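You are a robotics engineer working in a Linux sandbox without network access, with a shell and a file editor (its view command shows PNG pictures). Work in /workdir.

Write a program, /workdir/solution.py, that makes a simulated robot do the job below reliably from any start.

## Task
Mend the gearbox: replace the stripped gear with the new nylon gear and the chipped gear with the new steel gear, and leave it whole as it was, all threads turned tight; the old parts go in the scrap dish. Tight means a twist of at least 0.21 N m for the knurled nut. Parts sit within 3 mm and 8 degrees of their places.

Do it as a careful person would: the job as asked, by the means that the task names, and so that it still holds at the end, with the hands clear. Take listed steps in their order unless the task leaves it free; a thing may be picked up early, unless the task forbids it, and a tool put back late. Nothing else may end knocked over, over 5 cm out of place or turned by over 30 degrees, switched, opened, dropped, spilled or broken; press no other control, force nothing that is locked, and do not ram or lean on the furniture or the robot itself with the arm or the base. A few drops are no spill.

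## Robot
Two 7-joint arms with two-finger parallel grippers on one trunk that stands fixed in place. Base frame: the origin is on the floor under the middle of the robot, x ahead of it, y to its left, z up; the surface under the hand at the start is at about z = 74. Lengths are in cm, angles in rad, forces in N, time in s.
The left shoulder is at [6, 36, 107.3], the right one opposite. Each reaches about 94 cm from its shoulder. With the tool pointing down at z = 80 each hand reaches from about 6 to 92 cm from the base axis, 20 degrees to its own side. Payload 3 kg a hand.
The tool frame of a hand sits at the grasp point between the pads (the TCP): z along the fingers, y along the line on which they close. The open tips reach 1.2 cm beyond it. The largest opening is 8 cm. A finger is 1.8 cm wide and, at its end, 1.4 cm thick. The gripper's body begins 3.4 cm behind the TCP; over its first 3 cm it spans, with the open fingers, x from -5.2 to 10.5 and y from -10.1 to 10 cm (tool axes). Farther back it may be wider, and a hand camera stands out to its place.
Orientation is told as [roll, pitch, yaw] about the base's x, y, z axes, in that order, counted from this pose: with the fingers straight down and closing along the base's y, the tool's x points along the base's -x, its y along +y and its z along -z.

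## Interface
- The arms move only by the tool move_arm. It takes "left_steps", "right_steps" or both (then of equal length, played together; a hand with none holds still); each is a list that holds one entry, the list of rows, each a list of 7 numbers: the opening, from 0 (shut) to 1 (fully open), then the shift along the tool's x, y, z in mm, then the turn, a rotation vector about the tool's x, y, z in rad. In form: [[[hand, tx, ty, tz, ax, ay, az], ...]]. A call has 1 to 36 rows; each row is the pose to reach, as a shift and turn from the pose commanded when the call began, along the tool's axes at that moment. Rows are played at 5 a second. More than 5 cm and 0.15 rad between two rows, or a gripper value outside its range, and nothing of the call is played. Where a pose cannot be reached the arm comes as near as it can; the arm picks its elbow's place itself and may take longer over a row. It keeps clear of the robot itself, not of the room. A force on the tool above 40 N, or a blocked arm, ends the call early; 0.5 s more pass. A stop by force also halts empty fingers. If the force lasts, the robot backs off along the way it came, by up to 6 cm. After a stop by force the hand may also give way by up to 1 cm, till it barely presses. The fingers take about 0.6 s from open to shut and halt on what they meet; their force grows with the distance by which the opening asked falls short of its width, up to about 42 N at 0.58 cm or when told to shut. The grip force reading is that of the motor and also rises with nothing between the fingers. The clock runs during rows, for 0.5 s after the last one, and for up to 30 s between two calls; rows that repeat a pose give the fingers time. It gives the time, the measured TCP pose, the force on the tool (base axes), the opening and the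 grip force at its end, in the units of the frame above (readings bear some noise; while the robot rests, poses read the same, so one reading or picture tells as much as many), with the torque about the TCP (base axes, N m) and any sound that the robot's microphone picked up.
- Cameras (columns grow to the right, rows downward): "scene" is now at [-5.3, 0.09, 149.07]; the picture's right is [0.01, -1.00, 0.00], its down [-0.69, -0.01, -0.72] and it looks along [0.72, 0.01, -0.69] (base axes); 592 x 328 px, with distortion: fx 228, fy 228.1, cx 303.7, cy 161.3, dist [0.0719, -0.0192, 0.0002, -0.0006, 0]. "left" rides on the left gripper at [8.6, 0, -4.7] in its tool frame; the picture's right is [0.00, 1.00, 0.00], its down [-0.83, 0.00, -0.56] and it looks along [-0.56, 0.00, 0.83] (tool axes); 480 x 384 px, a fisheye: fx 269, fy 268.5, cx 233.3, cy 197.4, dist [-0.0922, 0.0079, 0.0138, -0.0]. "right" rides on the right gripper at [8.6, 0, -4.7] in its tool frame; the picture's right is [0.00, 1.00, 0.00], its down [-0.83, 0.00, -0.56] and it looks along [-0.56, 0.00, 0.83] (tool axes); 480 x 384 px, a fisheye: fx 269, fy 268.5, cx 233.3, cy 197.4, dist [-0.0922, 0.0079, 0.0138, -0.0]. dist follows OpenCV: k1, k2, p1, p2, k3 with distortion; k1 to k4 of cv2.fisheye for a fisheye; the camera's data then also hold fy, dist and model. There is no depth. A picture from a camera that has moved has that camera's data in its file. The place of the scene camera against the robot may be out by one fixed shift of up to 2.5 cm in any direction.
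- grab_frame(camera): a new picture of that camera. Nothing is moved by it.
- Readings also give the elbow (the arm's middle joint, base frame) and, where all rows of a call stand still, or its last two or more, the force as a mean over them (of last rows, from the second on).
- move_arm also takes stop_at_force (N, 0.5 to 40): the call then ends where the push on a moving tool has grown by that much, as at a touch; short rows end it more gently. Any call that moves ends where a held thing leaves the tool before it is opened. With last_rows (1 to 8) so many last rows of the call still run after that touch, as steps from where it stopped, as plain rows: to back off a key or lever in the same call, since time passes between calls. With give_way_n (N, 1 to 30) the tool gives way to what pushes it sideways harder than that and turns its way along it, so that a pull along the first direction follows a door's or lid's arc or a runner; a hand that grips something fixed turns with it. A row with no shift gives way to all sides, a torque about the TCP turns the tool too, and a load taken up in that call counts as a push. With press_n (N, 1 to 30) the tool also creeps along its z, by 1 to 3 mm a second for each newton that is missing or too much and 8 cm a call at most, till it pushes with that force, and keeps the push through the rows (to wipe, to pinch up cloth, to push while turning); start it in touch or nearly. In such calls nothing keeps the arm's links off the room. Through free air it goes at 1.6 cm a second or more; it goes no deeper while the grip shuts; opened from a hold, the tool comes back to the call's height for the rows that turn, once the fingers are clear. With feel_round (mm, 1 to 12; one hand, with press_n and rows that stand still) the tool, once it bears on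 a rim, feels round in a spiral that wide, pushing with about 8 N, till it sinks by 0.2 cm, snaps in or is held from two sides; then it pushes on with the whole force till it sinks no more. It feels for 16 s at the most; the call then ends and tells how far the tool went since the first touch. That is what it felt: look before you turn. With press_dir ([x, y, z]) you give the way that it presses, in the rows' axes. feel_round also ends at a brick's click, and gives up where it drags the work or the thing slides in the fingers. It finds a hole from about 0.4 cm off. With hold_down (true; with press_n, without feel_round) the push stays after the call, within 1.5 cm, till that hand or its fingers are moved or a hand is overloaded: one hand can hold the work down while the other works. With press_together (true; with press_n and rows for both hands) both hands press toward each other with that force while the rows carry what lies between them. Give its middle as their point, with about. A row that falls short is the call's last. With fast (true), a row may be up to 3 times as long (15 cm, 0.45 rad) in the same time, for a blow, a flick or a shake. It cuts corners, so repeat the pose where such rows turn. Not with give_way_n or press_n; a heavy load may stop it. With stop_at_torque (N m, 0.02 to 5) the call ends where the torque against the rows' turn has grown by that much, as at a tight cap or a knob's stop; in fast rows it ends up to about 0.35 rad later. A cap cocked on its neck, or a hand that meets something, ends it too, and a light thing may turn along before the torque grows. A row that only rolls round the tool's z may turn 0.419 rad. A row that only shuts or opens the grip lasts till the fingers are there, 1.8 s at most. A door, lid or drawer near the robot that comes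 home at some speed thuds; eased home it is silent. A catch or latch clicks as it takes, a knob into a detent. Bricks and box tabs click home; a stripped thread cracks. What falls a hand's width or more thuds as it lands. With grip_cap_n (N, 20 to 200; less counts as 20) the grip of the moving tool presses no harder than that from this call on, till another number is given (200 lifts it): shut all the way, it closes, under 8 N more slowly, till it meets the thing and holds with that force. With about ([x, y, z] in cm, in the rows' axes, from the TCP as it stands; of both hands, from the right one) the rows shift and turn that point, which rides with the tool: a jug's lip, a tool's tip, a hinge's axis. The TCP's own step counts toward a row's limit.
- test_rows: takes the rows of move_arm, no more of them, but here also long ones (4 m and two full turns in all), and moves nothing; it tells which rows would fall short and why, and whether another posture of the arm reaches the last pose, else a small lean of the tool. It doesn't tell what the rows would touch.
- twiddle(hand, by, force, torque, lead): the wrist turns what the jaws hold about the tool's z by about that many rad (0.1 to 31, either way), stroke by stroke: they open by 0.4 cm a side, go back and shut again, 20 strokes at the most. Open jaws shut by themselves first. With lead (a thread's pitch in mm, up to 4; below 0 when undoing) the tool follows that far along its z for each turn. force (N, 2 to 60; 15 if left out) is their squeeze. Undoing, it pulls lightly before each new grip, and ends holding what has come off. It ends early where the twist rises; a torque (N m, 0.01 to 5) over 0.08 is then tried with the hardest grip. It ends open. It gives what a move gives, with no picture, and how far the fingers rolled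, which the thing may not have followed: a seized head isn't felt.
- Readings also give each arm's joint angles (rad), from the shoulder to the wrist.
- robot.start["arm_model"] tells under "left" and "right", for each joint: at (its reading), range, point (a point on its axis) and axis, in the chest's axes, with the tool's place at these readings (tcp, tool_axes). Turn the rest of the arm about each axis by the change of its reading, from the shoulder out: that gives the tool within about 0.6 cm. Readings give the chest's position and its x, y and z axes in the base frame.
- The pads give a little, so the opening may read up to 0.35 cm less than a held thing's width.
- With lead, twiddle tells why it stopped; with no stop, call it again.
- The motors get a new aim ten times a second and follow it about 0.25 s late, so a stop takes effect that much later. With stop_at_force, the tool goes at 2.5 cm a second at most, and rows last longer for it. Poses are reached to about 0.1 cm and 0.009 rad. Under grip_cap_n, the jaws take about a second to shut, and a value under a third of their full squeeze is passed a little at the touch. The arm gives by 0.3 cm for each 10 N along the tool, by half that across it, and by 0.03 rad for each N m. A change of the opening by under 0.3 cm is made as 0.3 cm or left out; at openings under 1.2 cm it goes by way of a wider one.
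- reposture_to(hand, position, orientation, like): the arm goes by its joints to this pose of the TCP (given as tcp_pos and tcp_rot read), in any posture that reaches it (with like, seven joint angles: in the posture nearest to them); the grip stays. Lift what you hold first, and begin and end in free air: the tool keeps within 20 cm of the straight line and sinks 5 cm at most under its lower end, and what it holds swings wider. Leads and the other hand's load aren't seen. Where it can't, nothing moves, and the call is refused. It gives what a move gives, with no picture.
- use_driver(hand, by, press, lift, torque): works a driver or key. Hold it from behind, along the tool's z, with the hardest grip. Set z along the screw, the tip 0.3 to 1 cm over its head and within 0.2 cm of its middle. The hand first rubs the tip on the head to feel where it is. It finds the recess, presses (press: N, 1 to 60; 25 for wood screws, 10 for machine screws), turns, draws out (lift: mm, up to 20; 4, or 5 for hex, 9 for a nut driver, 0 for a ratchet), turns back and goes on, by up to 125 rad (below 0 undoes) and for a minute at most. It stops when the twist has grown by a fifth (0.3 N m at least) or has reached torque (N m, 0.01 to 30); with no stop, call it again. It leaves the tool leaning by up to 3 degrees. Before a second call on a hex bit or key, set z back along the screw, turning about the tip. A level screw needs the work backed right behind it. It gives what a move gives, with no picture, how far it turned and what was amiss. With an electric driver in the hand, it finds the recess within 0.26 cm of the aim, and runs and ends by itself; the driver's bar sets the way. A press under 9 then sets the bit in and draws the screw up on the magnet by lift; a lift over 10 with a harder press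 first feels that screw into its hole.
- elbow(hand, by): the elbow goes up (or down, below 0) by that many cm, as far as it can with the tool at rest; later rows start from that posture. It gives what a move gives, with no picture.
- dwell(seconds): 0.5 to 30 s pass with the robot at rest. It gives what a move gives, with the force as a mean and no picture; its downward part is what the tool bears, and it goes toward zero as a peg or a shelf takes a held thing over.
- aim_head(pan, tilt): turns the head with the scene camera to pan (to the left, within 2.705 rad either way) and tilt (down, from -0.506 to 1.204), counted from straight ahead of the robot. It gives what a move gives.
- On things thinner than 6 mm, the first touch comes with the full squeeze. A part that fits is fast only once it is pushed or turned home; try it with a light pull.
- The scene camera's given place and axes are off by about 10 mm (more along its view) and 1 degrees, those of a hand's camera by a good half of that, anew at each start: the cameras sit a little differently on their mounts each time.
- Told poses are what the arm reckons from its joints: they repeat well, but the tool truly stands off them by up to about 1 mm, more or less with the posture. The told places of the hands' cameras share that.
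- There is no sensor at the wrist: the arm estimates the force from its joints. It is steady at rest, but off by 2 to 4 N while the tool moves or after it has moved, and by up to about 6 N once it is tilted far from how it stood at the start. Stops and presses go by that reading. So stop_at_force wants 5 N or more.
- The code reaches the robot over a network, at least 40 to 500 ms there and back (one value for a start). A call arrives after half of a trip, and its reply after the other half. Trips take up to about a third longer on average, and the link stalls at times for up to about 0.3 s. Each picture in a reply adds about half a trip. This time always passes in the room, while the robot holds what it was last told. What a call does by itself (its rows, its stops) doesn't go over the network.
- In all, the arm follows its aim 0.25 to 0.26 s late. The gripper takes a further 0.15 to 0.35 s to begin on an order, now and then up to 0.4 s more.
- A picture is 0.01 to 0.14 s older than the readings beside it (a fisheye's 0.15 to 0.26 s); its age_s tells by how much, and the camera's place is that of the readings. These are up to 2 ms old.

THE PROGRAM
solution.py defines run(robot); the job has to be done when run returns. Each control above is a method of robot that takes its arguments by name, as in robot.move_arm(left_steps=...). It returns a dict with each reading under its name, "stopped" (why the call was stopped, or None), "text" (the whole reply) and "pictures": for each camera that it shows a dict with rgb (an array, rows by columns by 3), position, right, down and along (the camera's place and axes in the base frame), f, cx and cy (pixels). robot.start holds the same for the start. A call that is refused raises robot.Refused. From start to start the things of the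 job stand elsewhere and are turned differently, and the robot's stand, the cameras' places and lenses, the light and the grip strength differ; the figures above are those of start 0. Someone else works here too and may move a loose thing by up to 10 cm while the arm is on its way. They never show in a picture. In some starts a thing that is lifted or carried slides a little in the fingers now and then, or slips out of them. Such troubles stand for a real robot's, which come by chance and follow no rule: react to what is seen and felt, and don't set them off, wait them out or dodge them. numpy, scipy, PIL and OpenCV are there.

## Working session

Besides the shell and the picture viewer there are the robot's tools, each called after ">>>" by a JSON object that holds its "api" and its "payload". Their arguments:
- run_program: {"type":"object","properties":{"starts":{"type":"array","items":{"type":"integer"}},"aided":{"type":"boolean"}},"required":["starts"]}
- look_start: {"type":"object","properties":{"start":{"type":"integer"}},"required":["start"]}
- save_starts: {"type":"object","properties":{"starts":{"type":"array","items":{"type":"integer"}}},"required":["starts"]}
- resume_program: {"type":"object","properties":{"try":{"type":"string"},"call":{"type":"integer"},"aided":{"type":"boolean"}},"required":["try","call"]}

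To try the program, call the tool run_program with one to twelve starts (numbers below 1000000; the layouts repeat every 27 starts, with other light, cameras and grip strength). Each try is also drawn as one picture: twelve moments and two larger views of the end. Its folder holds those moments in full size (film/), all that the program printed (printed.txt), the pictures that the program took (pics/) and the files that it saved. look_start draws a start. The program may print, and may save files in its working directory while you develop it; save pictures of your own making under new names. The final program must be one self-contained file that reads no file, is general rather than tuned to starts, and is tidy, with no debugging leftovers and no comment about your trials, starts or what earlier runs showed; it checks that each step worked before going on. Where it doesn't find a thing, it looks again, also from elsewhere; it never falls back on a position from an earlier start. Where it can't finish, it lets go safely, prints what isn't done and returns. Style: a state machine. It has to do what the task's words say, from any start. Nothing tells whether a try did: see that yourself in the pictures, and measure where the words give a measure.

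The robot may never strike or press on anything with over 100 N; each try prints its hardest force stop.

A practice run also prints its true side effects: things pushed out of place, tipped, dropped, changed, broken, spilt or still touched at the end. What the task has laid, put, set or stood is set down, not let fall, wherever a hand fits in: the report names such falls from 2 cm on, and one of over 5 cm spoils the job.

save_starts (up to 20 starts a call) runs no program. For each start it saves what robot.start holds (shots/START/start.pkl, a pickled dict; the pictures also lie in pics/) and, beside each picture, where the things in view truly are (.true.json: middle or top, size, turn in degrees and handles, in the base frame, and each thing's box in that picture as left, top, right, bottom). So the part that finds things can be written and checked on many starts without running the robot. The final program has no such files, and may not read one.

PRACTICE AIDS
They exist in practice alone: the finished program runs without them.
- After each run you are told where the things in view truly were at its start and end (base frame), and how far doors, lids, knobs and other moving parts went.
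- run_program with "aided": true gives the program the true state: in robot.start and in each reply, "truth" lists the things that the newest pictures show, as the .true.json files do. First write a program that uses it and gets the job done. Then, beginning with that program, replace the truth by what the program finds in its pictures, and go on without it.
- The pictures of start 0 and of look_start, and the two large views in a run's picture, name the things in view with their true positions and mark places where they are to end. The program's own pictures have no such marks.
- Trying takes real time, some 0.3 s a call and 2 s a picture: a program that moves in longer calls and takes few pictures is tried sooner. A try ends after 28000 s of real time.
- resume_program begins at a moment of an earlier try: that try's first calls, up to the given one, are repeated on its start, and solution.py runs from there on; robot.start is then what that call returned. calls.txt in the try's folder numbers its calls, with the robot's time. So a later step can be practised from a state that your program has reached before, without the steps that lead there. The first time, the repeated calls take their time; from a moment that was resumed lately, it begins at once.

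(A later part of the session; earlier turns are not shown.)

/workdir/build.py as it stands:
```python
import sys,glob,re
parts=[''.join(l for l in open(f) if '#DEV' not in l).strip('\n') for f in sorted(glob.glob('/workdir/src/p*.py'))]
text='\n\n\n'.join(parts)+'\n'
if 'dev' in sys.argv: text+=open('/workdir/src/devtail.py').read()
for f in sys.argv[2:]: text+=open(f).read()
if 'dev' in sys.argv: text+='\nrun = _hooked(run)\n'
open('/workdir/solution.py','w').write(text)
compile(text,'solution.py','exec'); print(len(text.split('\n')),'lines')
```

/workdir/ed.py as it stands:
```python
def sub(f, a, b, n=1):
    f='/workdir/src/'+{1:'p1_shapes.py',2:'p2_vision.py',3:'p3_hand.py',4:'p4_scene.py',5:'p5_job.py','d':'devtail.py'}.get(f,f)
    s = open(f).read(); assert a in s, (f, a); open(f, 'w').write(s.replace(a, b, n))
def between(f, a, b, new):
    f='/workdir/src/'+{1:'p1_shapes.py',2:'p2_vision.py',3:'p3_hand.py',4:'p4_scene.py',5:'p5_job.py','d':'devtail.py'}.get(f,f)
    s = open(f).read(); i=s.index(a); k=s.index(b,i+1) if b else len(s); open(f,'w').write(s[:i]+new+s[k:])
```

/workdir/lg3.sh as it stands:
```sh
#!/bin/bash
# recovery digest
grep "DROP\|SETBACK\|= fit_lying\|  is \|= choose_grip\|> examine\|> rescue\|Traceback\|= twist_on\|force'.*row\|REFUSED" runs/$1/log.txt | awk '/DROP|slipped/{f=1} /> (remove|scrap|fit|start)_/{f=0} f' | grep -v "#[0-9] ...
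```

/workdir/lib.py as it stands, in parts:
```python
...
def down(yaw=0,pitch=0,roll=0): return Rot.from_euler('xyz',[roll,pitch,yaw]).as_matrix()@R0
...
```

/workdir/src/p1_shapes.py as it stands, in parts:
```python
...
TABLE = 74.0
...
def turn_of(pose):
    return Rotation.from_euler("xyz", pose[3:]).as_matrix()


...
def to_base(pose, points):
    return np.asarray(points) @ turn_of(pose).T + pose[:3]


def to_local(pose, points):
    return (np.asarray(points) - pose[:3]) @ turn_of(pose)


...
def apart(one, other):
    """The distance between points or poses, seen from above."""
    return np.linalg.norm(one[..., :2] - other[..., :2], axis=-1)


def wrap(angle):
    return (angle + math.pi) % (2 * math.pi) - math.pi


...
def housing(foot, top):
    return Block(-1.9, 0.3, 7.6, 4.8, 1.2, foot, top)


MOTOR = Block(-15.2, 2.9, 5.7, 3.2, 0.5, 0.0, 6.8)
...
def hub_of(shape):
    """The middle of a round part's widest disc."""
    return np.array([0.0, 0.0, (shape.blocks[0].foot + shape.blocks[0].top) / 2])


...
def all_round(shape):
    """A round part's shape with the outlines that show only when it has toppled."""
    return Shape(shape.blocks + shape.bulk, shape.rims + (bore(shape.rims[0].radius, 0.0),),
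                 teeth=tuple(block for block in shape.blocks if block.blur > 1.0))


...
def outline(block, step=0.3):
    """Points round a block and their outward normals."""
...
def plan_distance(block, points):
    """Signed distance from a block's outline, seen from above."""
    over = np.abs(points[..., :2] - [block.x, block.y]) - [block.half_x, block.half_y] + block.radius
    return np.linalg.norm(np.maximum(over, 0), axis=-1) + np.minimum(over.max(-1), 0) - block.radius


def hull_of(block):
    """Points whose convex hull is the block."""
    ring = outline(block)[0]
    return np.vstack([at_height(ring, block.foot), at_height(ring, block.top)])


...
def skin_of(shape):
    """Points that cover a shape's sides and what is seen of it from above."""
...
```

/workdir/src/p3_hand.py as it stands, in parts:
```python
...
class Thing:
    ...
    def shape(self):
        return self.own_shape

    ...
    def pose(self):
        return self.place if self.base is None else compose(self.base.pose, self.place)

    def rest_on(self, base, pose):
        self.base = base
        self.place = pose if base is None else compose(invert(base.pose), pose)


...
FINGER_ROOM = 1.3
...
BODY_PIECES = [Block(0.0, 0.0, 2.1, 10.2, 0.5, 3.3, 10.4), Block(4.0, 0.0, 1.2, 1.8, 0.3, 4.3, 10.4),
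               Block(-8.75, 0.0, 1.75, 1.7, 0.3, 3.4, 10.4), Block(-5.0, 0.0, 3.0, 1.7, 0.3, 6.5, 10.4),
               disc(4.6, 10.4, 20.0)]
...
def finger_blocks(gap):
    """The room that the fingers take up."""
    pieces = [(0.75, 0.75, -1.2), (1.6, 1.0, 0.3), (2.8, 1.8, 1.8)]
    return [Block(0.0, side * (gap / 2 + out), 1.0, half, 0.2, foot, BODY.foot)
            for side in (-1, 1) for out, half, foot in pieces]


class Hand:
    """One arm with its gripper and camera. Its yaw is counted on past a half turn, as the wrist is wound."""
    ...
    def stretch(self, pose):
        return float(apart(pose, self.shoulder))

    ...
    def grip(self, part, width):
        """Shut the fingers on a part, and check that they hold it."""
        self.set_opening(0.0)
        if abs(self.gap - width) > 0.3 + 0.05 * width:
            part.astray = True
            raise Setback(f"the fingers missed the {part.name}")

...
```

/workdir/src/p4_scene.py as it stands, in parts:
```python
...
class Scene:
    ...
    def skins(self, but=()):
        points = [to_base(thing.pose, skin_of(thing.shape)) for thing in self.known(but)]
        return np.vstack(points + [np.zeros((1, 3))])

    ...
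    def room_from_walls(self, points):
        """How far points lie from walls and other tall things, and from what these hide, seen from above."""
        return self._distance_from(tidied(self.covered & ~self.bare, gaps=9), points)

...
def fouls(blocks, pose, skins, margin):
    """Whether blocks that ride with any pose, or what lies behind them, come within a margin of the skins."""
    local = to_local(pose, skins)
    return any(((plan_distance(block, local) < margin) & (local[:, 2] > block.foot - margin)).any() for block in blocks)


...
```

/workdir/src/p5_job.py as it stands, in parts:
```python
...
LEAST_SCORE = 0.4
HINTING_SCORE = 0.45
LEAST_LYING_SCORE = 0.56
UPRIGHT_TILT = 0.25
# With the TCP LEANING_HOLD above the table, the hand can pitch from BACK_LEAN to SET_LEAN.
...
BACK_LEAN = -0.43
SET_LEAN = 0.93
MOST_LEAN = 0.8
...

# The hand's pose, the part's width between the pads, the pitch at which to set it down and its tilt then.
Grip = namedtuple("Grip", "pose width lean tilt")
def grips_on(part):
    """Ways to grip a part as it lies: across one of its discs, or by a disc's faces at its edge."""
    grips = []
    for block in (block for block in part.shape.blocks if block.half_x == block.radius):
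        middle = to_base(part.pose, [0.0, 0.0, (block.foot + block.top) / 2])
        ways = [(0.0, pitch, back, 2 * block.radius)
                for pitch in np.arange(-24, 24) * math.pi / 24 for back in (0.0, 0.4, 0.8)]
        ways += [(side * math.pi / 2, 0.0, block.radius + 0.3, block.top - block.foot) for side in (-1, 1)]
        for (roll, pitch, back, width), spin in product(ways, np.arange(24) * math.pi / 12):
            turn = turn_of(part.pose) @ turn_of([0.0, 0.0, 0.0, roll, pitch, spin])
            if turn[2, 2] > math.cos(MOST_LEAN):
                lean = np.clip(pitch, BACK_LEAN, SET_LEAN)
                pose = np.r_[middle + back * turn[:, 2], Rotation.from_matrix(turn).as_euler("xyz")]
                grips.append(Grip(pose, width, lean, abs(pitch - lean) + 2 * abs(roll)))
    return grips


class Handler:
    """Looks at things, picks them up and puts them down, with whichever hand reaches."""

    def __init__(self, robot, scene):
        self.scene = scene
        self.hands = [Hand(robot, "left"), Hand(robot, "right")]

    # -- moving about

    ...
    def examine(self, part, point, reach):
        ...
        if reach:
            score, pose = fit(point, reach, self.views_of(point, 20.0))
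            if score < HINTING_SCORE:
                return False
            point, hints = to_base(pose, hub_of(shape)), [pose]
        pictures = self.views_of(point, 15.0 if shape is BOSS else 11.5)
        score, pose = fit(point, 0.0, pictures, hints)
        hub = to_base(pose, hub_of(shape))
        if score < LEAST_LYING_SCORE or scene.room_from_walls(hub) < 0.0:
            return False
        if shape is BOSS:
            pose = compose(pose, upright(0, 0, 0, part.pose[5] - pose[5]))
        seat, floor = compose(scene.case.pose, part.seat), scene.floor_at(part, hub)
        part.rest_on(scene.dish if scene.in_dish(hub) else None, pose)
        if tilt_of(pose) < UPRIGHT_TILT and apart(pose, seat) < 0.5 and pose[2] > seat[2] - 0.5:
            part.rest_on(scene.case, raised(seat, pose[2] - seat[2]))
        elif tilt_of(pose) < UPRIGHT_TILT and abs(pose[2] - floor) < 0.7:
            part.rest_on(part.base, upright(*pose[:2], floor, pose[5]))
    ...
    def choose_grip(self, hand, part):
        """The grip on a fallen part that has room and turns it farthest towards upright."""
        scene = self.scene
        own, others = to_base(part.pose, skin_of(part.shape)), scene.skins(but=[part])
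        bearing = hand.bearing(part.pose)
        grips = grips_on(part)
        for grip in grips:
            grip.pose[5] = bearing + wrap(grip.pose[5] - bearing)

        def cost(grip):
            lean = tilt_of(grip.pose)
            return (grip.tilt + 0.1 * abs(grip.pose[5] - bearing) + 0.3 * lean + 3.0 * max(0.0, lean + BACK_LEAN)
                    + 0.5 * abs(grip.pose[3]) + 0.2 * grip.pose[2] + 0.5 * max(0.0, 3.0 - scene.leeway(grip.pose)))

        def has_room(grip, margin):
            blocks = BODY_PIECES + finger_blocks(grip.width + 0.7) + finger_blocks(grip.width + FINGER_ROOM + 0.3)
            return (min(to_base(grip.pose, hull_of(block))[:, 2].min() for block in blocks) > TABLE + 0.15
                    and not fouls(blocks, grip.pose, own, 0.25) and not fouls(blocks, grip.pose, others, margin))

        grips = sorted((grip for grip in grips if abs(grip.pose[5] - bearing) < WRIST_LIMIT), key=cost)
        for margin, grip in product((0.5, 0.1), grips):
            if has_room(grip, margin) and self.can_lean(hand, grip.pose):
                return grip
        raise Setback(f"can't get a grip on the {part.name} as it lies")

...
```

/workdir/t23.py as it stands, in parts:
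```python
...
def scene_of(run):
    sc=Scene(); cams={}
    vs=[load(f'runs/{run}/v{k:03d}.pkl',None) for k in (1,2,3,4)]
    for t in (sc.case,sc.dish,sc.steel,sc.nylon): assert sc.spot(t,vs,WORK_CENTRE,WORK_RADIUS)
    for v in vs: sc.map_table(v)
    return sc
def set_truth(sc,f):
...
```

```bash
cd /workdir; for s in 1 3 21; do echo "=== $s"; ./lg3.sh 041_start$s 150 | head -70; done
```

```text
=== 1
 DROP cover at [4.24 -3.34 12.63]
 SETBACK the cover slipped out of the fingers
 > examine cover [59. -18. 74. 0. 0. 0.] 5.0
 = fit_lying 0.67 [62.98 -15.83 78.43 0.79 0. -1.66] 12 seeds
 = fit_lying 0.66 [63. -15.74 78.57 0.8 0. -1.63] 4 seeds
 is cover on None [63. -15.74 78.57 0.77 0.24 -1.88] ERR [2.12 -0.11 4.67] tilt 0.79 yaw 0.093 
 > rescue cover
 = choose_grip Grip(pose=([59.59, -15.63, 82.29, 0.26, -0.37, -0.4 ]), width=3.56, lean=(0.39269908169872414), tilt=(0.0))
 > examine cover [46. -26. 74. 0. 0. 0.] 5.0
 = fit_lying 0.68 [45.06 -26.05 73.86 0.02 0. 2.01] 5 seeds
 = fit_lying 0.69 [45.02 -26.06 73.87 0.02 0. 1.92] 1 seeds
 is cover on None [45.04 -26.02 74. 0. 0. -0.25] ERR [0.07 -0.07 0. ] tilt 0.00 yaw -0.003 
 is chipped gear on right [65.56 -13.05 85.58 0. 0. -1.98] ERR [-0.04 -0.05 -0.02] tilt 0.00 0.05000000000000138
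 is stripped gear on right [67.32 -8.96 80.94 0. 0. -1.97] ERR [0.02 -0.06 -0.06] tilt 0.00 0.05000000000000138
 DROP stripped gear at [-0.17 1.88 12.6 ]
 SETBACK the stripped gear slipped out of the fingers
 > examine stripped gear [71. -20. 74. 0. 0. 0.] 0.0
 = fit_lying 0.3 [69.47 -18.52 77.3 1.83 0. -2.43] 1 seeds
 > examine stripped gear [67.4 -13.53 74. 0. 0. 0. ] 9.0
 = fit_lying 0.52 [65.84 -15.97 79.52 1.5 0. 0.93] 42 seeds
 = fit_lying 0.58 [65.93 -16.12 79.3 1.39 0. 1. ] 4 seeds
 is stripped gear on None [65.93 -16.12 79.3 1.39 0. 1. ] ERR [-1.67 0.88 3. ] tilt 1.40 
 > rescue stripped gear
 = choose_grip Grip(pose=([66.74, -16.64, 80.18, -0. , 0.35, -0.57]), width=4.56, lean=(-0.43), tilt=(0.6171975511965977))
 > examine stripped gear [58. -21. 74. 0. 0. 0.] 0.0
 = fit_lying 0.73 [58.32 -21.15 74. 0.02 0. -2.62] 1 seeds
 is stripped gear on None [58.32 -21.15 74. 0. 0. -2.62] ERR [0.12 -0.15 0. ] tilt 0.00 
 is stripped gear on right [58.26 -21.1 75.49 0. 0. -2.62] ERR [0.06 0. -0.01] tilt 0.00 0.05000000000000138
 SETBACK the fingers missed the nylon gear
 > examine nylon gear [54. 19. 74. 0. 0. 0.] 0.0
 = fit_lying 0.72 [53.77 19.19 73.9 0. 0. -1.15] 1 seeds
 is nylon gear on None [53.77 19.19 74. 0. 0. -1.15] ERR [0.07 -0.11 0. ] tilt 0.00 
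 is nylon gear on right [53.82 19.24 75.52 -0. 0. -1.15] ERR [0.12 -0.06 0.02] tilt 0.00 0.05000000000000138
 DROP nylon gear at [-5.07 -4.81 10.89]
 SETBACK the nylon gear slipped out of the fingers
 > examine nylon gear [55. -1. 74. 0. 0. 0.] 0.0
 = fit_lying 0.65 [53.67 -1.03 76.48 1.7 0. 0.92] 1 seeds
 is nylon gear on None [53.67 -1.03 76.48 1.7 0. 0.92] ERR [-1.43 0.97 3.68] tilt 1.68 
 > rescue nylon gear
 = choose_grip Grip(pose=([54.22, -1.45, 76.39, 0. , 0. , 2.49]), width=4.56, lean=(0.93), tilt=(0.7716960206944713))
 > examine nylon gear [57. 0. 74. 0. 0. 0.] 0.0
 = fit_lying 0.71 [57.33 -0.34 74.01 0.01 0. 1.47] 1 seeds
 is nylon gear on None [57.33 -0.34 74. 0. 0. 1.47] ERR [0.03 -0.14 0. ] tilt 0.00 
 is nylon gear on right [57.37 -0.35 75.42 0. 0. 1.47] ERR [0.07 -0.05 0.02] tilt 0.00 1.3322676295501878e-15
 is steel gear on left [67.39 23.77 75.45 0. 0. 0. ] ERR [-0.11 -0.03 -0.05] tilt 0.00 0.0
 DROP steel gear at [-4.41 -1.49 12.56]
 SETBACK the steel gear slipped out of the fingers
 > examine steel gear [59. -6. 74. 0. 0. 0.] 0.0
 = fit_lying 0.78 [59.19 -5.48 73.99 0.02 0. -1.08] 1 seeds
 is steel gear on None [59.19 -5.48 74. 0. 0. -1.08] ERR [0.09 -0.08 0. ] tilt 0.00 
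 is steel gear on right [59.12 -5.46 75.48 -0. 0. -1.08] ERR [0.02 -0.06 0.08] tilt 0.00 0.05000000000000138
 is cover on right [45.25 -25.97 75.53 -0. -0. -0.25] ERR [0.08 -0.02 0.03] tilt 0.00 yaw -0.003 1.3322676295501878e-15
 DROP cover at [3.88 -2.69 12.57]
 SETBACK the cover slipped out of the fingers
 > examine cover [58. -16. 74. 0. 0. 0.] 5.0
 = fit_lying 0.68 [62.1 -15.38 78.08 0.64 0. -1.71] 16 seeds
 = fit_lying 0.66 [62.43 -15.33 78.36 0.72 0. -1.69] 3 seeds
 is cover on None [62.43 -15.33 78.36 0.72 -0.04 -1.65] ERR [1.94 -0.23 4.46] tilt 0.73 yaw 0.445 
 > rescue cover
 = choose_grip Grip(pose=([59.34, -14.95, 82.33, -0.04, -0.33, -0.07]), width=3.56, lean=(0.39269908169872414), tilt=(0.0))
 > examine cover [47. -26. 74. 0. 0. 0.] 5.0
 = fit_lying 0.69 [45.64 -26.1 73.83 0.01 0. 2.19] 5 seeds
 = fit_lying 0.68 [45.52 -26.2 73.93 0.03 0. 2.27] 1 seeds
 is cover on None [45.61 -26.1 74. 0. 0. -0.73] ERR [0.07 -0.13 0. ] tilt 0.00 yaw -0.013 
 is cover on right [45.56 -26.11 75.44 0. -0. -0.73] ERR [0.05 -0.02 -0.06] tilt 0.00 yaw 0.001 0.05000000000000138
 is knurled nut on right [50.95 -9.07 75.5 -0. -0. 2.76] ERR [0.05 -0.07 0. ] tilt 0.00 1.3322676295501878e-15
 DROP knurled nut at [0.73 -5.73 12.55]
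 SETBACK the knurled nut slipped out of the fingers
 > examine knurled nut [59. -11. 74. 0. 0. 0.] 0.0
 = fit_lying 0.76 [59.3 -11.25 75.74 3.13 0. 1.17] 1 seeds
=== 3
 DROP chipped gear at [4.35 -3.12 12.65]
 SETBACK the chipped gear slipped out of the fingers
 > examine chipped gear [65. 7. 74. 0. 0. 0.] 0.0
 = fit_lying 0.64 [65.54 4.8 78.57 0.1 0. 0.99] 3 seeds
 is chipped gear on None [65.54 4.8 78.57 0.1 0. 0.99] ERR [-0.26 0.2 -0.03] tilt 0.00 
 > rescue chipped gear
 = choose_grip Grip(pose=([65.58, 4.78, 78.97, 0.05, -0.17, -0.07]), width=6.44, lean=(-0.2617993877991494), tilt=(0.0))
 > examine chipped gear [46. 1. 74. 0. 0. 0.] 0.0
 = fit_lying 0.73 [46.41 0.44 73.97 0.02 0. -2.02] 1 seeds
 is chipped gear on None [46.41 0.44 74. 0. 0. -2.02] ERR [0.11 0.04 0. ] tilt 0.00 
 is chipped gear on right [46.29 0.36 75.43 0. -0. -2.02] ERR [-0.01 -0.04 0.03] tilt 0.00 -0.2499999999999989
 is stripped gear on left [74.2 9.32 80.97 0. 0. -2.25] ERR [-0.1 0.02 -0.03] tilt 0.00 0.05000000000000138
 DROP stripped gear at [-1.76 -1.58 12.61]
 SETBACK the stripped gear slipped out of the fingers
 > examine stripped gear [71.3 8.19 74. 0. 0. 0. ] 9.0
 = fit_lying 0.6 [72.99 6.95 79.16 1.58 0. -2.95] 43 seeds
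 = fit_lying 0.6 [73.12 6.9 78.99 1.6 0. -2.93] 6 seeds
 is stripped gear on None [73.12 6.9 78.99 1.6 0. -2.93] ERR [0.42 -1.9 2.59] tilt 1.57 
 > rescue stripped gear
 SETBACK can't get a grip on the stripped gear as it lies
 > examine stripped gear [73.12 6.9 74. 0. 0. 0. ] 9.0
 = fit_lying 0.57 [72.91 6.9 78.88 1.58 0. -2.95] 43 seeds
 = fit_lying 0.61 [72.95 6.87 78.91 1.58 0. -2.96] 6 seeds
 is stripped gear on None [72.95 6.87 78.91 1.58 0. -2.96] ERR [0.25 -1.93 2.51] tilt 1.57 
 > rescue stripped gear
 SETBACK can't get a grip on the stripped gear as it lies
 > examine stripped gear [72.95 6.87 74. 0. 0. 0. ] 9.0
 = fit_lying 0.58 [72.88 6.94 79.34 1.6 0. -2.92] 45 seeds
 = fit_lying 0.62 [73.16 6.94 78.86 1.55 0. -2.92] 6 seeds
 is stripped gear on None [73.16 6.94 78.86 1.55 0. -2.92] ERR [0.46 -1.86 2.46] tilt 1.57 
 > rescue stripped gear
 SETBACK can't get a grip on the stripped gear as it lies
 > examine stripped gear [73.16 6.94 74. 0. 0. 0. ] 9.0
 = fit_lying 0.6 [72.98 6.93 79.2 1.61 0. -2.95] 43 seeds
 = fit_lying 0.59 [73.02 6.9 79.03 1.62 0. -2.94] 6 seeds
 is stripped gear on None [73.02 6.9 79.03 1.62 0. -2.94] ERR [0.32 -1.9 2.63] tilt 1.57 
 > rescue stripped gear
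 SETBACK can't get a grip on the stripped gear as it lies
 > examine stripped gear [73.02 6.9 74. 0. 0. 0. ] 9.0
 = fit_lying 0.58 [72.84 6.9 79.58 1.63 0. -2.93] 43 seeds
 = fit_lying 0.56 [72.91 6.85 79.47 1.61 0. -2.94] 6 seeds
 is stripped gear on None [72.91 6.85 79.47 1.61 0. -2.94] ERR [0.21 -1.95 3.07] tilt 1.57 
 > rescue stripped gear
 = choose_grip Grip(pose=([72.71, 7.87, 80.16, 0. , -0.44, -1.37]), width=4.56, lean=(0.93), tilt=(0.24809724509617237))
 > examine stripped gear [65. 18. 74. 0. 0. 0.] 0.0
 = fit_lying 0.7 [64.86 17.96 73.96 0.01 0. 2.35] 1 seeds
 is stripped gear on None [64.86 17.96 74. 0. 0. 2.35] ERR [0.06 0.06 0. ] tilt 0.00 
 is stripped gear on left [64.82 17.98 75.47 -0. 0. 2.35] ERR [0.02 -0.02 -0.03] tilt 0.00 1.3322676295501878e-15
 is stripped gear on right [44.02 1.95 75.48 0. 0. 1.92] ERR [0.02 -0.05 -0.02] tilt 0.00 -0.29999999999999893
 SETBACK the fingers missed the nylon gear
 > examine nylon gear [54. 8. 74. 0. 0. 0.] 0.0
 = fit_lying 0.66 [54.13 8.19 73.97 0.01 0. 2.65] 1 seeds
 is nylon gear on None [54.13 8.19 74. 0. 0. 2.65] ERR [0.03 -0.01 0. ] tilt 0.00 
 is nylon gear on left [54.12 8.21 75.51 0. 0. 2.65] ERR [0.02 0.01 0.01] tilt 0.00 1.3322676295501878e-15
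 DROP nylon gear at [-1.92 -0.06 12.77]
 SETBACK the nylon gear slipped out of the fingers
 > examine nylon gear [72.58 7.3 74. 0. 0. 0. ] 9.0
 = fit_lying 0.54 [70.67 7.01 79.23 1.57 0. 2.99] 42 seeds
 = fit_lying 0.54 [70.6 6.98 79.1 1.58 0. 2.97] 6 seeds
 > examine nylon gear [91. 2. 74. 0. 0. 0.] 0.0
 = fit_lying 0.44 [90.81 3.08 76.08 1.02 0. 1.42] 1 seeds
 > examine nylon gear [92. 7. 74. 0. 0. 0.] 0.0
 = fit_lying 0.48 [89.6 6.23 76.74 0.73 0. 1.7 ] 1 seeds
 > examine nylon gear [95. 23. 74. 0. 0. 0.] 0.0
 = fit_lying 0.44 [94.84 22.97 76.83 2.27 0. -1.39] 1 seeds
 > examine nylon gear [91. -16. 74. 0. 0. 0.] 0.0
 = fit_lying 0.57 [91.74 -16.97 74.83 0.89 0. 1.74] 1 seeds
 is nylon gear on None [91.74 -16.97 74.83 0.89 0. 1.74] ERR [20.84 -25.77 -1.57] tilt 1.57 
 > rescue nylon gear
 SETBACK can't get a grip on the nylon gear as it lies
=== 21
 DROP knurled nut at [-0.54 -4.92 12.61]
 SETBACK the knurled nut slipped out of the fingers
 > examine knurled nut [59. -10. 74. 0. 0. 0.] 0.0
 = fit_lying 0.83 [58.94 -10.15 75.76 3.11 0. 1.85] 1 seeds
 is knurled nut on None [58.94 -10.15 75.76 3.11 0. 1.85] ERR [-0.06 -0.05 1.76] tilt 3.14 
 > rescue knurled nut
 SETBACK can't get a grip on the knurled nut as it lies
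 > examine knurled nut [59. -10. 74. 0. 0. 0.] 0.0
 = fit_lying 0.83 [58.96 -10.18 75.76 3.12 0. 2.24] 1 seeds
 is knurled nut on None [58.96 -10.18 75.76 3.12 0. 2.24] ERR [-0.04 -0.08 1.76] tilt 3.14 
 > rescue knurled nut
 SETBACK can't get a grip on the knurled nut as it lies
 > examine knurled nut [59. -10. 74. 0. 0. 0.] 0.0
 = fit_lying 0.83 [58.98 -10.15 75.68 3.11 0. 2.14] 1 seeds
 is knurled nut on None [58.98 -10.15 75.68 3.11 0. 2.14] ERR [-0.02 -0.05 1.68] tilt 3.14 
 > rescue knurled nut
 SETBACK can't get a grip on the knurled nut as it lies
 > examine knurled nut [59. -10. 74. 0. 0. 0.] 0.0
 = fit_lying 0.82 [58.93 -10.2 75.82 3.1 0. 2.25] 1 seeds
 is knurled nut on None [58.93 -10.2 75.82 3.1 0. 2.25] ERR [-0.07 -0.1 1.82] tilt 3.14 
 > rescue knurled nut
 SETBACK can't get a grip on the knurled nut as it lies
 > examine knurled nut [59. -10. 74. 0. 0. 0.] 0.0
 = fit_lying 0.83 [58.96 -10.17 75.77 3.11 0. 2.03] 1 seeds
 is knurled nut on None [58.96 -10.17 75.77 3.11 0. 2.03] ERR [-0.04 -0.07 1.77] tilt 3.14 
 > rescue knurled nut
 SETBACK can't get a grip on the knurled nut as it lies
```

```bash
cd /workdir && cat > t32.py <<'EOF'
"""how many fallen poses can be gripped"""
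from t23 import *
import p5_job
from multiprocessing import Pool
class H:
    def __init__(s,sign): s.sign=sign; s.shoulder=np.array([6,36.*sign,107.3])
    bearing=Hand.bearing; stretch=Hand.stretch
def handler(sc):
    h=Handler.__new__(Handler); h.scene=sc; h.can_lean=lambda *a: True; return h
def attempt(sc,part):
    hand=min((H(1),H(-1)),key=lambda h:h.stretch(part.pose))
    try:
        g=handler(sc).choose_grip(hand,part); return g
    except Setback: return None
def last_pic(run,pattern):
    import re
    k=None
    for l in open(f'runs/{run}/log.txt'):
        m=re.search(r'picture v(\d+)',l)
        if m: k=int(m[1])
        if pattern in l: return f'runs/{run}/v{k:03d}.pkl'
def synth(a):
    run,name,tilt,closed,k=a
    rng=np.random.default_rng(k); sc=scene_of(run); part=getattr(sc,name)
    if not closed:
        for p in (sc.nut,sc.cover,sc.chipped,sc.stripped): p.base=None; p.place=None
    elif part is sc.nut: pass
    ring,n=outline(housing(0,1)); 
    while True:
        i=rng.integers(len(ring)); r=part.shape.blocks[0].radius
        c=ring[i]+n[i]*(r+rng.uniform(0.1,2.5))
        if plan_distance(MOTOR,c)>r+0.1: break
    sh=all_round(part.shape)
    while True:
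        q=np.array([0,0,0,tilt,0,rng.uniform(0,6.3)]); q[:3]-=[*to_base(q,hub_of(sh))[:2],to_base(q,skin_of(sh))[:,2].min()]
        q[:3]+=to_base(sc.case.pose,np.r_[c,0])
        if plan_distance(housing(0,1),to_local(sc.case.pose,to_base(q,skin_of(sh)))).min()>0: break
    part.rest_on(None,q); t=time.time(); g=attempt(sc,part)
    return (name,tilt,closed),g is not None,time.time()-t
if __name__=='__main__':
    cv2.setNumThreads(1)
    for run,name,q,pat in (('041_start21','nut',[58.94,-10.15,75.8,3.11,0,1.85],"can't get"),('041_start1','nut',[59.3,-11.25,75.74,3.13,0,1.17],"can't get"),
        ('041_start3','stripped',[73.12,6.9,78.8,1.58,0,-2.93],"can't get"),('041_start3','nylon',[70.6,6.98,78.9,1.58,0,2.97],"fit_lying 0.54 [70.6 ")):
        sc=scene_of(run); set_truth(sc,last_pic(run,pat)); part=getattr(sc,name); part.rest_on(None,np.array(q)); t=time.time()
        print(run,name,attempt(sc,part),round(time.time()-t))
    if len(sys.argv)>1:
        A=[(run,n,t,c,k+10*j) for n,t,c in (('nut',math.pi,True),('nut',0.,True),('nut',1.57,True),('nylon',2.05,False),('nylon',0.,False),('steel',2.42,False),('steel',0.,False)) for j,run in enumerate(('041_start21','041_start16','040_start9')) for k in range(4)]
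        with Pool(2) as p: R=p.map(synth,A,1)
        for key in dict.fromkeys(r[0] for r in R): print(key,sum(r[1] for r in R if r[0]==key),'/12',round(max(r[2] for r in R if r[0]==key)))
EOF
OMP_NUM_THREADS=1 python3 t32.py all
```

```text
041_start21 nut None 1
041_start1 nut None 1
041_start3 stripped None 2
041_start3 nylon Grip(pose=array([69.452,  7.91 , 81.128, -0.011, -0.524, -0.166]), width=1.4, lean=np.float64(0.0), tilt=np.float64(3.141592653589793)) 2
('nut', 3.141592653589793, True) 0 /12 1
('nut', 0.0, True) 7 /12 1
('nut', 1.57, True) 4 /12 1
('nylon', 2.05, False) 11 /12 1
('nylon', 0.0, False) 12 /12 1
('steel', 2.42, False) 9 /12 2
('steel', 0.0, False) 12 /12 1
```

```bash
cd /workdir && cat > /tmp/p.py <<'EOF'
from ed import *
sub(5,'''        ways = [(0.0, pitch, back, 2 * block.radius)
                for pitch in np.arange(-24, 24) * math.pi / 24 for back in (0.0, 0.4, 0.8)]''','''        ways = [(roll, pitch, back, 2 * block.radius) for roll, pitch, back in product(
            (0.0, -0.2, 0.2), np.arange(-24, 24) * math.pi / 24, (0.0, 0.4, 0.8, 1.15))]''')
sub(5,"product((0.5, 0.1), grips)","product((0.5, 0.1, -0.2), grips)")
EOF
python3 /tmp/p.py; OMP_NUM_THREADS=1 python3 t32.py all
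```

```text
041_start21 nut None 4
041_start1 nut None 4
041_start3 stripped Grip(pose=array([72.833,  8.005, 79.854, -0.083,  0.388,  1.675]), width=4.56, lean=np.float64(-0.43), tilt=np.float64(1.1480972450961726)) 5
041_start3 nylon Grip(pose=array([70.772,  7.973, 80.002, -0.   ,  0.271,  1.399]), width=4.56, lean=np.float64(-0.43), tilt=np.float64(0.8789969389957473)) 5
Still running in the background as job /tmp/bash_jobs.1000/a09862a08fd4 (pid 10983).
```

```bash
cd /workdir; cat /tmp/bash_jobs.1000/a09862a08fd4/stdout; ps aux | grep t32 | head -5; uptime
```

```text
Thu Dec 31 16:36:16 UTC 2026
041_start21 nut None 4
041_start1 nut None 4
041_start3 stripped Grip(pose=array([72.833,  8.005, 79.854, -0.083,  0.388,  1.675]), width=4.56, lean=np.float64(-0.43), tilt=np.float64(1.1480972450961726)) 5
041_start3 nylon Grip(pose=array([70.772,  7.973, 80.002, -0.   ,  0.271,  1.399]), width=4.56, lean=np.float64(-0.43), tilt=np.float64(0.8789969389957473)) 5
agent    11015  0.0  0.0   4320  2628 ?        S    16:46   0:00 grep t32
 16:46:06 up 23:00,  0 users,  load average: 2.00, 1.73, 1.13
```

```bash
cd /workdir && cat /tmp/bash_jobs.1000/a09862a08fd4/stdout | tail -7; kill -- -$(cat /tmp/bash_jobs.1000/a09862a08fd4/pid); cat > t33.py <<'EOF'
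from t32 import *
run='041_start21'; sc=scene_of(run); set_truth(sc,last_pic(run,"can't get")); part=sc.nut; part.rest_on(None,np.array([58.94,-10.15,75.8,3.11,0,1.85]))
print(sc.case.pose, to_local(sc.case.pose,part.pose[:3]), sc.case.shape)
own,others=to_base(part.pose,skin_of(part.shape)),sc.skins(but=[part])
for g in grips_on(part):
    if abs(wrap(g.pose[5]+0.7))<0.14 and -0.5<g.pose[4]<-0.2 and abs(g.pose[3])<0.1:
        B=BODY_PIECES+finger_blocks(g.width+0.7)+finger_blocks(g.width+1.6)
        print(g.pose,round(min(to_base(g.pose,hull_of(b))[:,2].min() for b in B),2),fouls(B,g.pose,own,.25),[[i for i,b in enumerate(B) if fouls([b],g.pose,others,m)] for m in (.5,.1,-.2)])
EOF
python3 t33.py
```

```text
('nut', 3.141592653589793, True) 3 /12 5
('nut', 0.0, True) 11 /12 6
('nut', 1.57, True) 7 /12 3
('nylon', 2.05, False) 12 /12 4
('nylon', 0.0, False) 12 /12 3
('steel', 2.42, False) 12 /12 7
('steel', 0.0, False) 12 /12 3
[ 64.276 -16.355  74.      0.      0.     -2.269] [-1.323 -8.076  1.8  ] Shape(blocks=(Block(x=-1.9, y=0.3, half_x=7.6, half_y=4.8, radius=1.2, foot=0.5, top=np.float64(8.0), blur=0.6), Block(x=0.0, y=0.0, half_x=1.78, half_y=1.78, radius=1.78, foot=np.float64(8.0), top=np.float64(9.8), blur=0.6)), rims=(), bulk=(Block(x=-15.2, y=2.9, half_x=5.7, half_y=3.2, radius=0.5, foot=0.0, top=6.8, blur=0.6), Block(x=0.0, y=0.0, half_x=0.4, half_y=0.4, radius=0.4, foot=0.0, top=11.1, blur=0.6)), floor=None, teeth=())
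[ 58.978 -10.139  74.551   0.03   -0.408  -0.78 ] 72.96 False [[1], [], []]
[ 58.857 -10.036  74.918   0.03   -0.408  -0.78 ] 73.32 False [[], [], []]
[58.735 -9.933 75.285  0.03  -0.408 -0.78 ] 73.69 False [[], [], []]
[58.629 -9.843 75.606  0.03  -0.408 -0.78 ] 74.01 False [[], [], []]
[ 58.978 -10.139  74.551   0.028  -0.277  -0.776] 73.03 False [[1], [1], [1]]
[ 58.892 -10.071  74.935   0.028  -0.277  -0.776] 73.41 False [[1], [1], []]
[ 58.806 -10.002  75.32    0.028  -0.277  -0.776] 73.79 False [[1], [1], []]
[58.73  -9.942 75.656  0.028 -0.277 -0.776] 74.13 False [[1], [1], []]bash: kill: (-10983) - No such process
```

```bash
cd /workdir && cat > /tmp/p.py <<'EOF'
from ed import *
between(5,"# The hand's pose, the part's width between","class Handler:",'''# The hand's pose, the part's width between the pads and the pitch at which to set it down.
# The flaw grows with the tilt that the part is left with, and as the grip gets askew or shallow.
Grip = namedtuple("Grip", "pose width lean flaw")


def grips_on(part):
    """Ways to grip a part as it lies: across one of its discs, or by a disc's faces at its edge."""
    grips = []
    spins = Rotation.from_euler("z", np.arange(24)[:, None] * math.pi / 12).as_matrix()
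    for block in (block for block in part.shape.blocks if block.half_x == block.radius):
        middle = to_base(part.pose, [0.0, 0.0, (block.foot + block.top) / 2])
        across = product((0.0, -0.2, 0.2), np.arange(-24, 24) * math.pi / 24)
        ways = [(roll, pitch, 2 * block.radius, 0.0) for roll, pitch in across]
        ways += [(side * math.pi / 2, 0.0, block.top - block.foot, block.radius) for side in (-1, 1)]
        for roll, pitch, width, out in ways:
            turns = turn_of(part.pose) @ spins @ turn_of([0.0, 0.0, 0.0, roll, pitch, 0.0])
            lean = np.clip(pitch, BACK_LEAN, SET_LEAN)
            for turn in turns[turns[:, 2, 2] > math.cos(MOST_LEAN)]:
                angles = Rotation.from_matrix(turn).as_euler("xyz")
                for back in (0.3,) if out else (0.0, 0.4, 0.8, 1.1, 1.4):
                    flaw = abs(pitch - lean) + 2 * abs(roll) + 3 * max(0.0, back - 0.8)
                    grips.append(Grip(np.r_[middle + (out + back) * turn[:, 2], angles], width, lean, flaw))
    return grips


''')
sub(5,"return (grip.tilt + 0.1","return (grip.flaw + 0.1")
between(5,"        def has_room(grip, margin):","        grips = sorted(",'''        def has_room(grip, margin):
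            blocks = BODY_PIECES + finger_blocks(grip.width + 0.7) + finger_blocks(grip.width + FINGER_ROOM + 0.3)
            return (not fouls(blocks, grip.pose, others, margin) and not fouls(blocks, grip.pose, own, 0.25)
                    and to_base(grip.pose, np.vstack([hull_of(block) for block in blocks]))[:, 2].min()
                    > TABLE + 0.3 * margin)

''')
sub(5,'''        if score < LEAST_LYING_SCORE or scene.room_from_walls(hub) < 0.0:
''','''        among_things = apart(scene.skins(but=[part]), hub).min() < 1.0
        if score < (CROWDED_SCORE if among_things else OPEN_SCORE) or scene.room_from_walls(hub) < 0.0:
''')
sub(5,'HINTING_SCORE = 0.45\nLEAST_LYING_SCORE = 0.56\n','''# What a fallen part must score: to be looked at closely, to be believed among other things, and on the open table.
HINTING_SCORE = 0.45
CROWDED_SCORE = 0.51
OPEN_SCORE = 0.6
''')
EOF
python3 /tmp/p.py; sed -i 's/for k in range(4)\]/for k in range(3)]/; s/\/12/\/9/' t32.py; sed -i "s/,('nylon',0.,False),('steel',2.42,False),('steel',0.,False))/)/" t32.py; OMP_NUM_THREADS=1 timeout 500 python3 t32.py all; grep -h "fit_lying" runs/041_*/log.txt | awk '{print $3}' | sort | uniq -c | tr '\n' ';'
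```

```text
041_start21 nut Grip(pose=array([58.47 , -9.891, 75.831,  0.024, -0.415, -0.516]), width=2.94, lean=np.float64(0.93), flaw=np.float64(3.6188935718910686)) 2
041_start1 nut Grip(pose=array([ 58.63 , -10.726,  75.591,  -0.004,   0.666,   2.477]), width=2.94, lean=np.float64(-0.43), flaw=np.float64(3.8570941840919186)) 5
041_start3 stripped Grip(pose=array([72.839,  7.987, 79.808, -0.083,  0.388,  1.675]), width=4.56, lean=np.float64(-0.43), flaw=np.float64(2.048097245096173)) 4
041_start3 nylon Grip(pose=array([70.784,  8.039, 80.242, -0.   ,  0.271,  1.399]), width=4.56, lean=np.float64(-0.43), flaw=np.float64(2.6789969389957466)) 5
('nut', 3.141592653589793, True) 8 /9 6
('nut', 0.0, True) 9 /9 4
('nut', 1.57, True) 5 /9 3
('nylon', 2.05, False) 9 /9 5
      1 0.23;      2 0.3;      2 0.31;      2 0.35;      1 0.38;      2 0.39;      3 0.44;      2 0.46;      1 0.48;      5 0.49;      1 0.5;      3 0.51;      1 0.52;      3 0.54;      1 0.56;      2 0.57;      3 0.58;      2 0.59;      3 0.6;      1 0.61;      2 0.62;      1 0.64;      1 0.65;      4 0.66;      1 0.67;      3 0.68;      2 0.69;      3 0.7;      1 0.71;      3 0.72;      3 0.73;      3 0.76;      2 0.77;      4 0.78;      2 0.79;      1 0.82;      4 0.83;      1 0.88;      3 0.89;      2 0.91;      1 0.93;
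```

```bash
cd /workdir && grep -B7 -A1 "fit_lying 0\.\(49\|5[0-4]\)" runs/041_*/log.txt | grep "fit_lying\| is " | cut -c6-150 | sed 's/ \+/ /g'; python3 build.py; awk 'length>120{print FILENAME": "FNR": "length}' solution.py; grep -n "print(" solution.py; cp -r src src_042
```

```text
041_start1/log.txt: = fit_lying 0.52 [ 65.84 -15.97 79.52 1.5 0. 0.93] 42 seeds
041_start3/log.txt: = fit_lying 0.54 [70.67 7.01 79.23 1.57 0. 2.99] 42 seeds
041_start3/log.txt: = fit_lying 0.54 [70.6 6.98 79.1 1.58 0. 2.97] 6 seeds
041_start3/log.txt: = fit_lying 0.49 [ 93.85 -18.64 75.78 1.7 0. 2.96] 10 seeds
041_start3/log.txt: = fit_lying 0.49 [ 95.26 -16.59 76.51 2.05 0. -1.57] 1 seeds
041_start3/log.txt: = fit_lying 0.54 [94.45 4.4 76.96 2.61 0. -2.12] 1 seeds
041_start3/log.txt: = fit_lying 0.51 [ 91.72 -16.44 74.86 0.86 0. 1.57] 1 seeds
041_start3/log.txt: = fit_lying 0.49 [91.66 -7.26 74.58 0.94 0. 1.51] 1 seeds
041_start3/log.txt: = fit_lying 0.49 [ 93.78 -18.63 75.93 1.69 0. 2.96] 10 seeds
041_start3/log.txt: = fit_lying 0.51 [ 91.85 -16.31 74.74 0.86 0. 1.63] 1 seeds
041_start3/log.txt: = fit_lying 0.49 [91.87 -5.97 74.34 0.99 0. 1.51] 1 seeds
041_start3/log.txt: = fit_lying 0.51 [93.03 4.06 77.58 2.65 0. -2.21] 1 seeds
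1777 lines
1563:                print(f"{state.name}: {setback}")
1567:            print("The gearbox is mended.")
1569:            print("Not done:", ", ".join(step.name for step in State if state.value <= step.value < State.DONE.value))
1606:                    print(f"clearing up: {setback}")
1761:        print(f"The nut has taken a twist of {twist:.2f} N m.")
```

>>> {"api": "run_program", "payload": {"starts": [106,107,108,109,110,111]}}

```text
start 106: the program ran to its end; ended at 871 s after 418 calls; force stops 0; side effects: none; picture: runs/042_start106/film.png
truly, at the start (base frame, cm): gear case middle [80.7, -0.5, 79.6], turned -121.0 degrees; nylon gear middle [68.3, 25.5, 75.9], turned -85.0 degrees; steel gear middle [78.6, 33.8, 75.4], turned -100.0 degrees; gearbox cover middle [77.3, -5.2, 81.2], turned -121.0 degrees; knurled nut middle [76.0, -6.6, 84.7], turned -121.0 degrees; scrap top [73.0, -28.0, 74.4], turned -90.0 degrees; scrap dish middle [73.0, -28.0, 75.1], turned -90.0 degrees
truly, at the end (base frame, cm): gear case middle [80.7, -0.5, 79.6], turned -121.0 degrees; nylon gear middle [78.4, -2.8, 78.9], turned -120.0 degrees; steel gear middle [76.1, -6.7, 80.1], turned -145.0 degrees; gearbox cover middle [77.3, -5.2, 81.2], turned -121.0 degrees; knurled nut middle [76.1, -6.7, 84.7], turned -65.0 degrees; stripped gear middle [76.2, -30.3, 76.3], turned -94.0 degrees; chipped gear middle [69.9, -28.0, 75.8], turned -136.0 degrees; scrap top [73.0, -28.0, 74.4], turned -90.0 degrees
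The nut has taken a twist of 0.47 N m.
The gearbox is mended.

start 107: the program ran to its end; ended at 834 s after 404 calls; force stops 0; side effects: none; picture: runs/042_start107/film.png
truly, at the start (base frame, cm): gear case middle [70.1, 21.9, 79.6], turned -91.0 degrees; nylon gear middle [58.3, 26.5, 75.9], turned -73.0 degrees; steel gear middle [60.9, 35.1, 75.4], turned -77.0 degrees; gearbox cover middle [69.5, 16.1, 81.2], turned -91.0 degrees; knurled nut middle [69.2, 14.2, 84.7], turned -91.0 degrees; scrap top [60.2, -6.6, 74.4], turned -174.0 degrees; scrap dish middle [60.2, -6.6, 75.1], turned -174.0 degrees
truly, at the end (base frame, cm): gear case middle [70.1, 21.9, 79.6], turned -91.0 degrees; gearbox cover middle [69.5, 16.1, 81.2], turned -91.0 degrees; knurled nut middle [69.1, 14.2, 84.7], turned -37.0 degrees; stripped gear middle [58.4, -9.8, 76.3], turned -86.0 degrees; chipped gear middle [59.9, -3.4, 75.8], turned -86.0 degrees; scrap top [60.2, -6.6, 74.4], turned -174.0 degrees
REMOVE_NUT: the left hand didn't get to its aim: stopped in row 15 (left hand): the held thing left the tool; the commanded pose is now the measured one
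REMOVE_NUT: the knurled nut slipped out of the fingers
The nut has taken a twist of 0.33 N m.
The gearbox is mended.

start 108: the program ran to its end; ended at 829 s after 470 calls; force stops 0; side effects: none; picture: runs/042_start108/film.png
truly, at the start (base frame, cm): gear case middle [76.2, 20.3, 79.6], turned -73.0 degrees; nylon gear middle [61.9, 13.2, 75.9], turned -80.0 degrees; steel gear middle [70.5, 39.1, 75.4], turned -95.0 degrees; gearbox cover middle [77.5, 14.6, 81.2], turned -73.0 degrees; knurled nut middle [77.8, 12.7, 84.7], turned -73.0 degrees; scrap top [68.0, -23.0, 74.4], turned -90.0 degrees; scrap dish middle [68.0, -23.0, 75.1], turned -90.0 degrees
truly, at the end (base frame, cm): gear case middle [76.1, 20.2, 79.6], turned -74.0 degrees; gearbox cover middle [77.2, 14.6, 81.2], turned -74.0 degrees; knurled nut middle [77.5, 12.7, 84.7], turned -21.0 degrees; stripped gear middle [71.1, -25.1, 76.3], turned -85.0 degrees; chipped gear middle [64.8, -22.7, 75.8], turned -109.0 degrees; scrap top [68.0, -23.0, 74.4], turned -90.0 degrees; scrap dish middle [68.0, -23.0, 75.1], turned -90.0 degrees
The nut has taken a twist of 0.34 N m.
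The gearbox is mended.

start 109: the program ran to its end; ended at 777 s after 391 calls; force stops 0; side effects: none; picture: runs/042_start109/film.png
truly, at the start (base frame, cm): gear case middle [69.2, -6.1, 79.6], turned -113.0 degrees; nylon gear middle [58.7, 15.2, 75.9], turned -125.0 degrees; steel gear middle [67.5, 23.9, 75.4], turned -85.0 degrees; gearbox cover middle [66.6, -11.3, 81.2], turned -113.0 degrees; knurled nut middle [65.5, -12.9, 84.7], turned -113.0 degrees; scrap top [68.0, -33.0, 74.4], turned -90.0 degrees; scrap dish middle [68.0, -33.0, 75.1], turned -90.0 degrees
truly, at the end (base frame, cm): gear case middle [69.2, -6.2, 79.6], turned -113.0 degrees; nylon gear middle [67.2, -8.8, 78.9], turned -140.0 degrees; steel gear middle [65.4, -12.9, 80.1], turned -134.0 degrees; gearbox cover middle [66.5, -11.3, 81.2], turned -113.0 degrees; knurled nut middle [65.4, -12.9, 84.7], turned -57.0 degrees; stripped gear middle [70.9, -35.3, 76.3], turned 169.0 degrees; chipped gear middle [64.7, -33.0, 75.8], turned -134.0 degrees; scrap top [68.0, -33.0, 74.4], turned -90.0 degrees; scrap dish middle [68.0, -33.0, 75.1], turned -90.0 degrees
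The nut has taken a twist of 0.39 N m.
The gearbox is mended.

start 110: the program ran to its end; ended at 793 s after 391 calls; force stops 0; side effects: none; picture: runs/042_start110/film.png
truly, at the start (base frame, cm): gear case middle [71.3, 2.0, 79.6], turned -129.0 degrees; nylon gear middle [57.9, 23.0, 75.9], turned -93.0 degrees; steel gear middle [80.2, 33.5, 75.4], turned -103.0 degrees; gearbox cover middle [67.3, -2.2, 81.2], turned -129.0 degrees; knurled nut middle [65.8, -3.4, 84.7], turned -129.0 degrees; scrap top [68.0, -23.0, 74.4], turned -90.0 degrees; scrap dish middle [68.0, -23.0, 75.1], turned -90.0 degrees
truly, at the end (base frame, cm): gear case middle [71.1, 1.9, 79.6], turned -130.0 degrees; nylon gear middle [68.4, 0.0, 78.9], turned -68.0 degrees; steel gear middle [65.6, -3.4, 80.1], turned -92.0 degrees; gearbox cover middle [67.0, -2.1, 81.2], turned -130.0 degrees; knurled nut middle [65.6, -3.4, 84.7], turned -75.0 degrees; stripped gear middle [71.2, -25.2, 76.3], turned -108.0 degrees; chipped gear middle [64.8, -23.0, 75.8], turned -146.0 degrees; scrap top [68.0, -23.0, 74.4], turned -90.0 degrees
The nut has taken a twist of 0.46 N m.
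The gearbox is mended.

start 111: the program ran to its end; ended at 896 s after 483 calls; force stops 0; side effects: none; picture: runs/042_start111/film.png
truly, at the start (base frame, cm): gear case middle [77.0, 11.5, 79.6], turned -127.0 degrees; nylon gear middle [53.0, 13.5, 75.9], turned -130.0 degrees; steel gear middle [72.8, 29.2, 75.4], turned -105.0 degrees; gearbox cover middle [73.1, 7.2, 81.2], turned -127.0 degrees; knurled nut middle [71.7, 5.9, 84.7], turned -127.0 degrees; scrap top [69.7, -17.6, 74.4], turned -125.0 degrees; scrap dish middle [69.7, -17.6, 75.1], turned -125.0 degrees
truly, at the end (base frame, cm): gear case middle [77.0, 11.5, 79.6], turned -128.0 degrees; gearbox cover middle [73.1, 7.2, 81.2], turned -128.0 degrees; knurled nut middle [71.7, 5.9, 84.7], turned -73.0 degrees; stripped gear middle [71.3, -21.4, 76.3], turned 148.0 degrees; chipped gear middle [67.3, -15.9, 75.8], turned 146.0 degrees; scrap top [69.7, -17.6, 74.4], turned -125.0 degrees
FIT_STEEL_GEAR: the fingers missed the steel gear
The nut has taken a twist of 0.29 N m.
The gearbox is mended.
```

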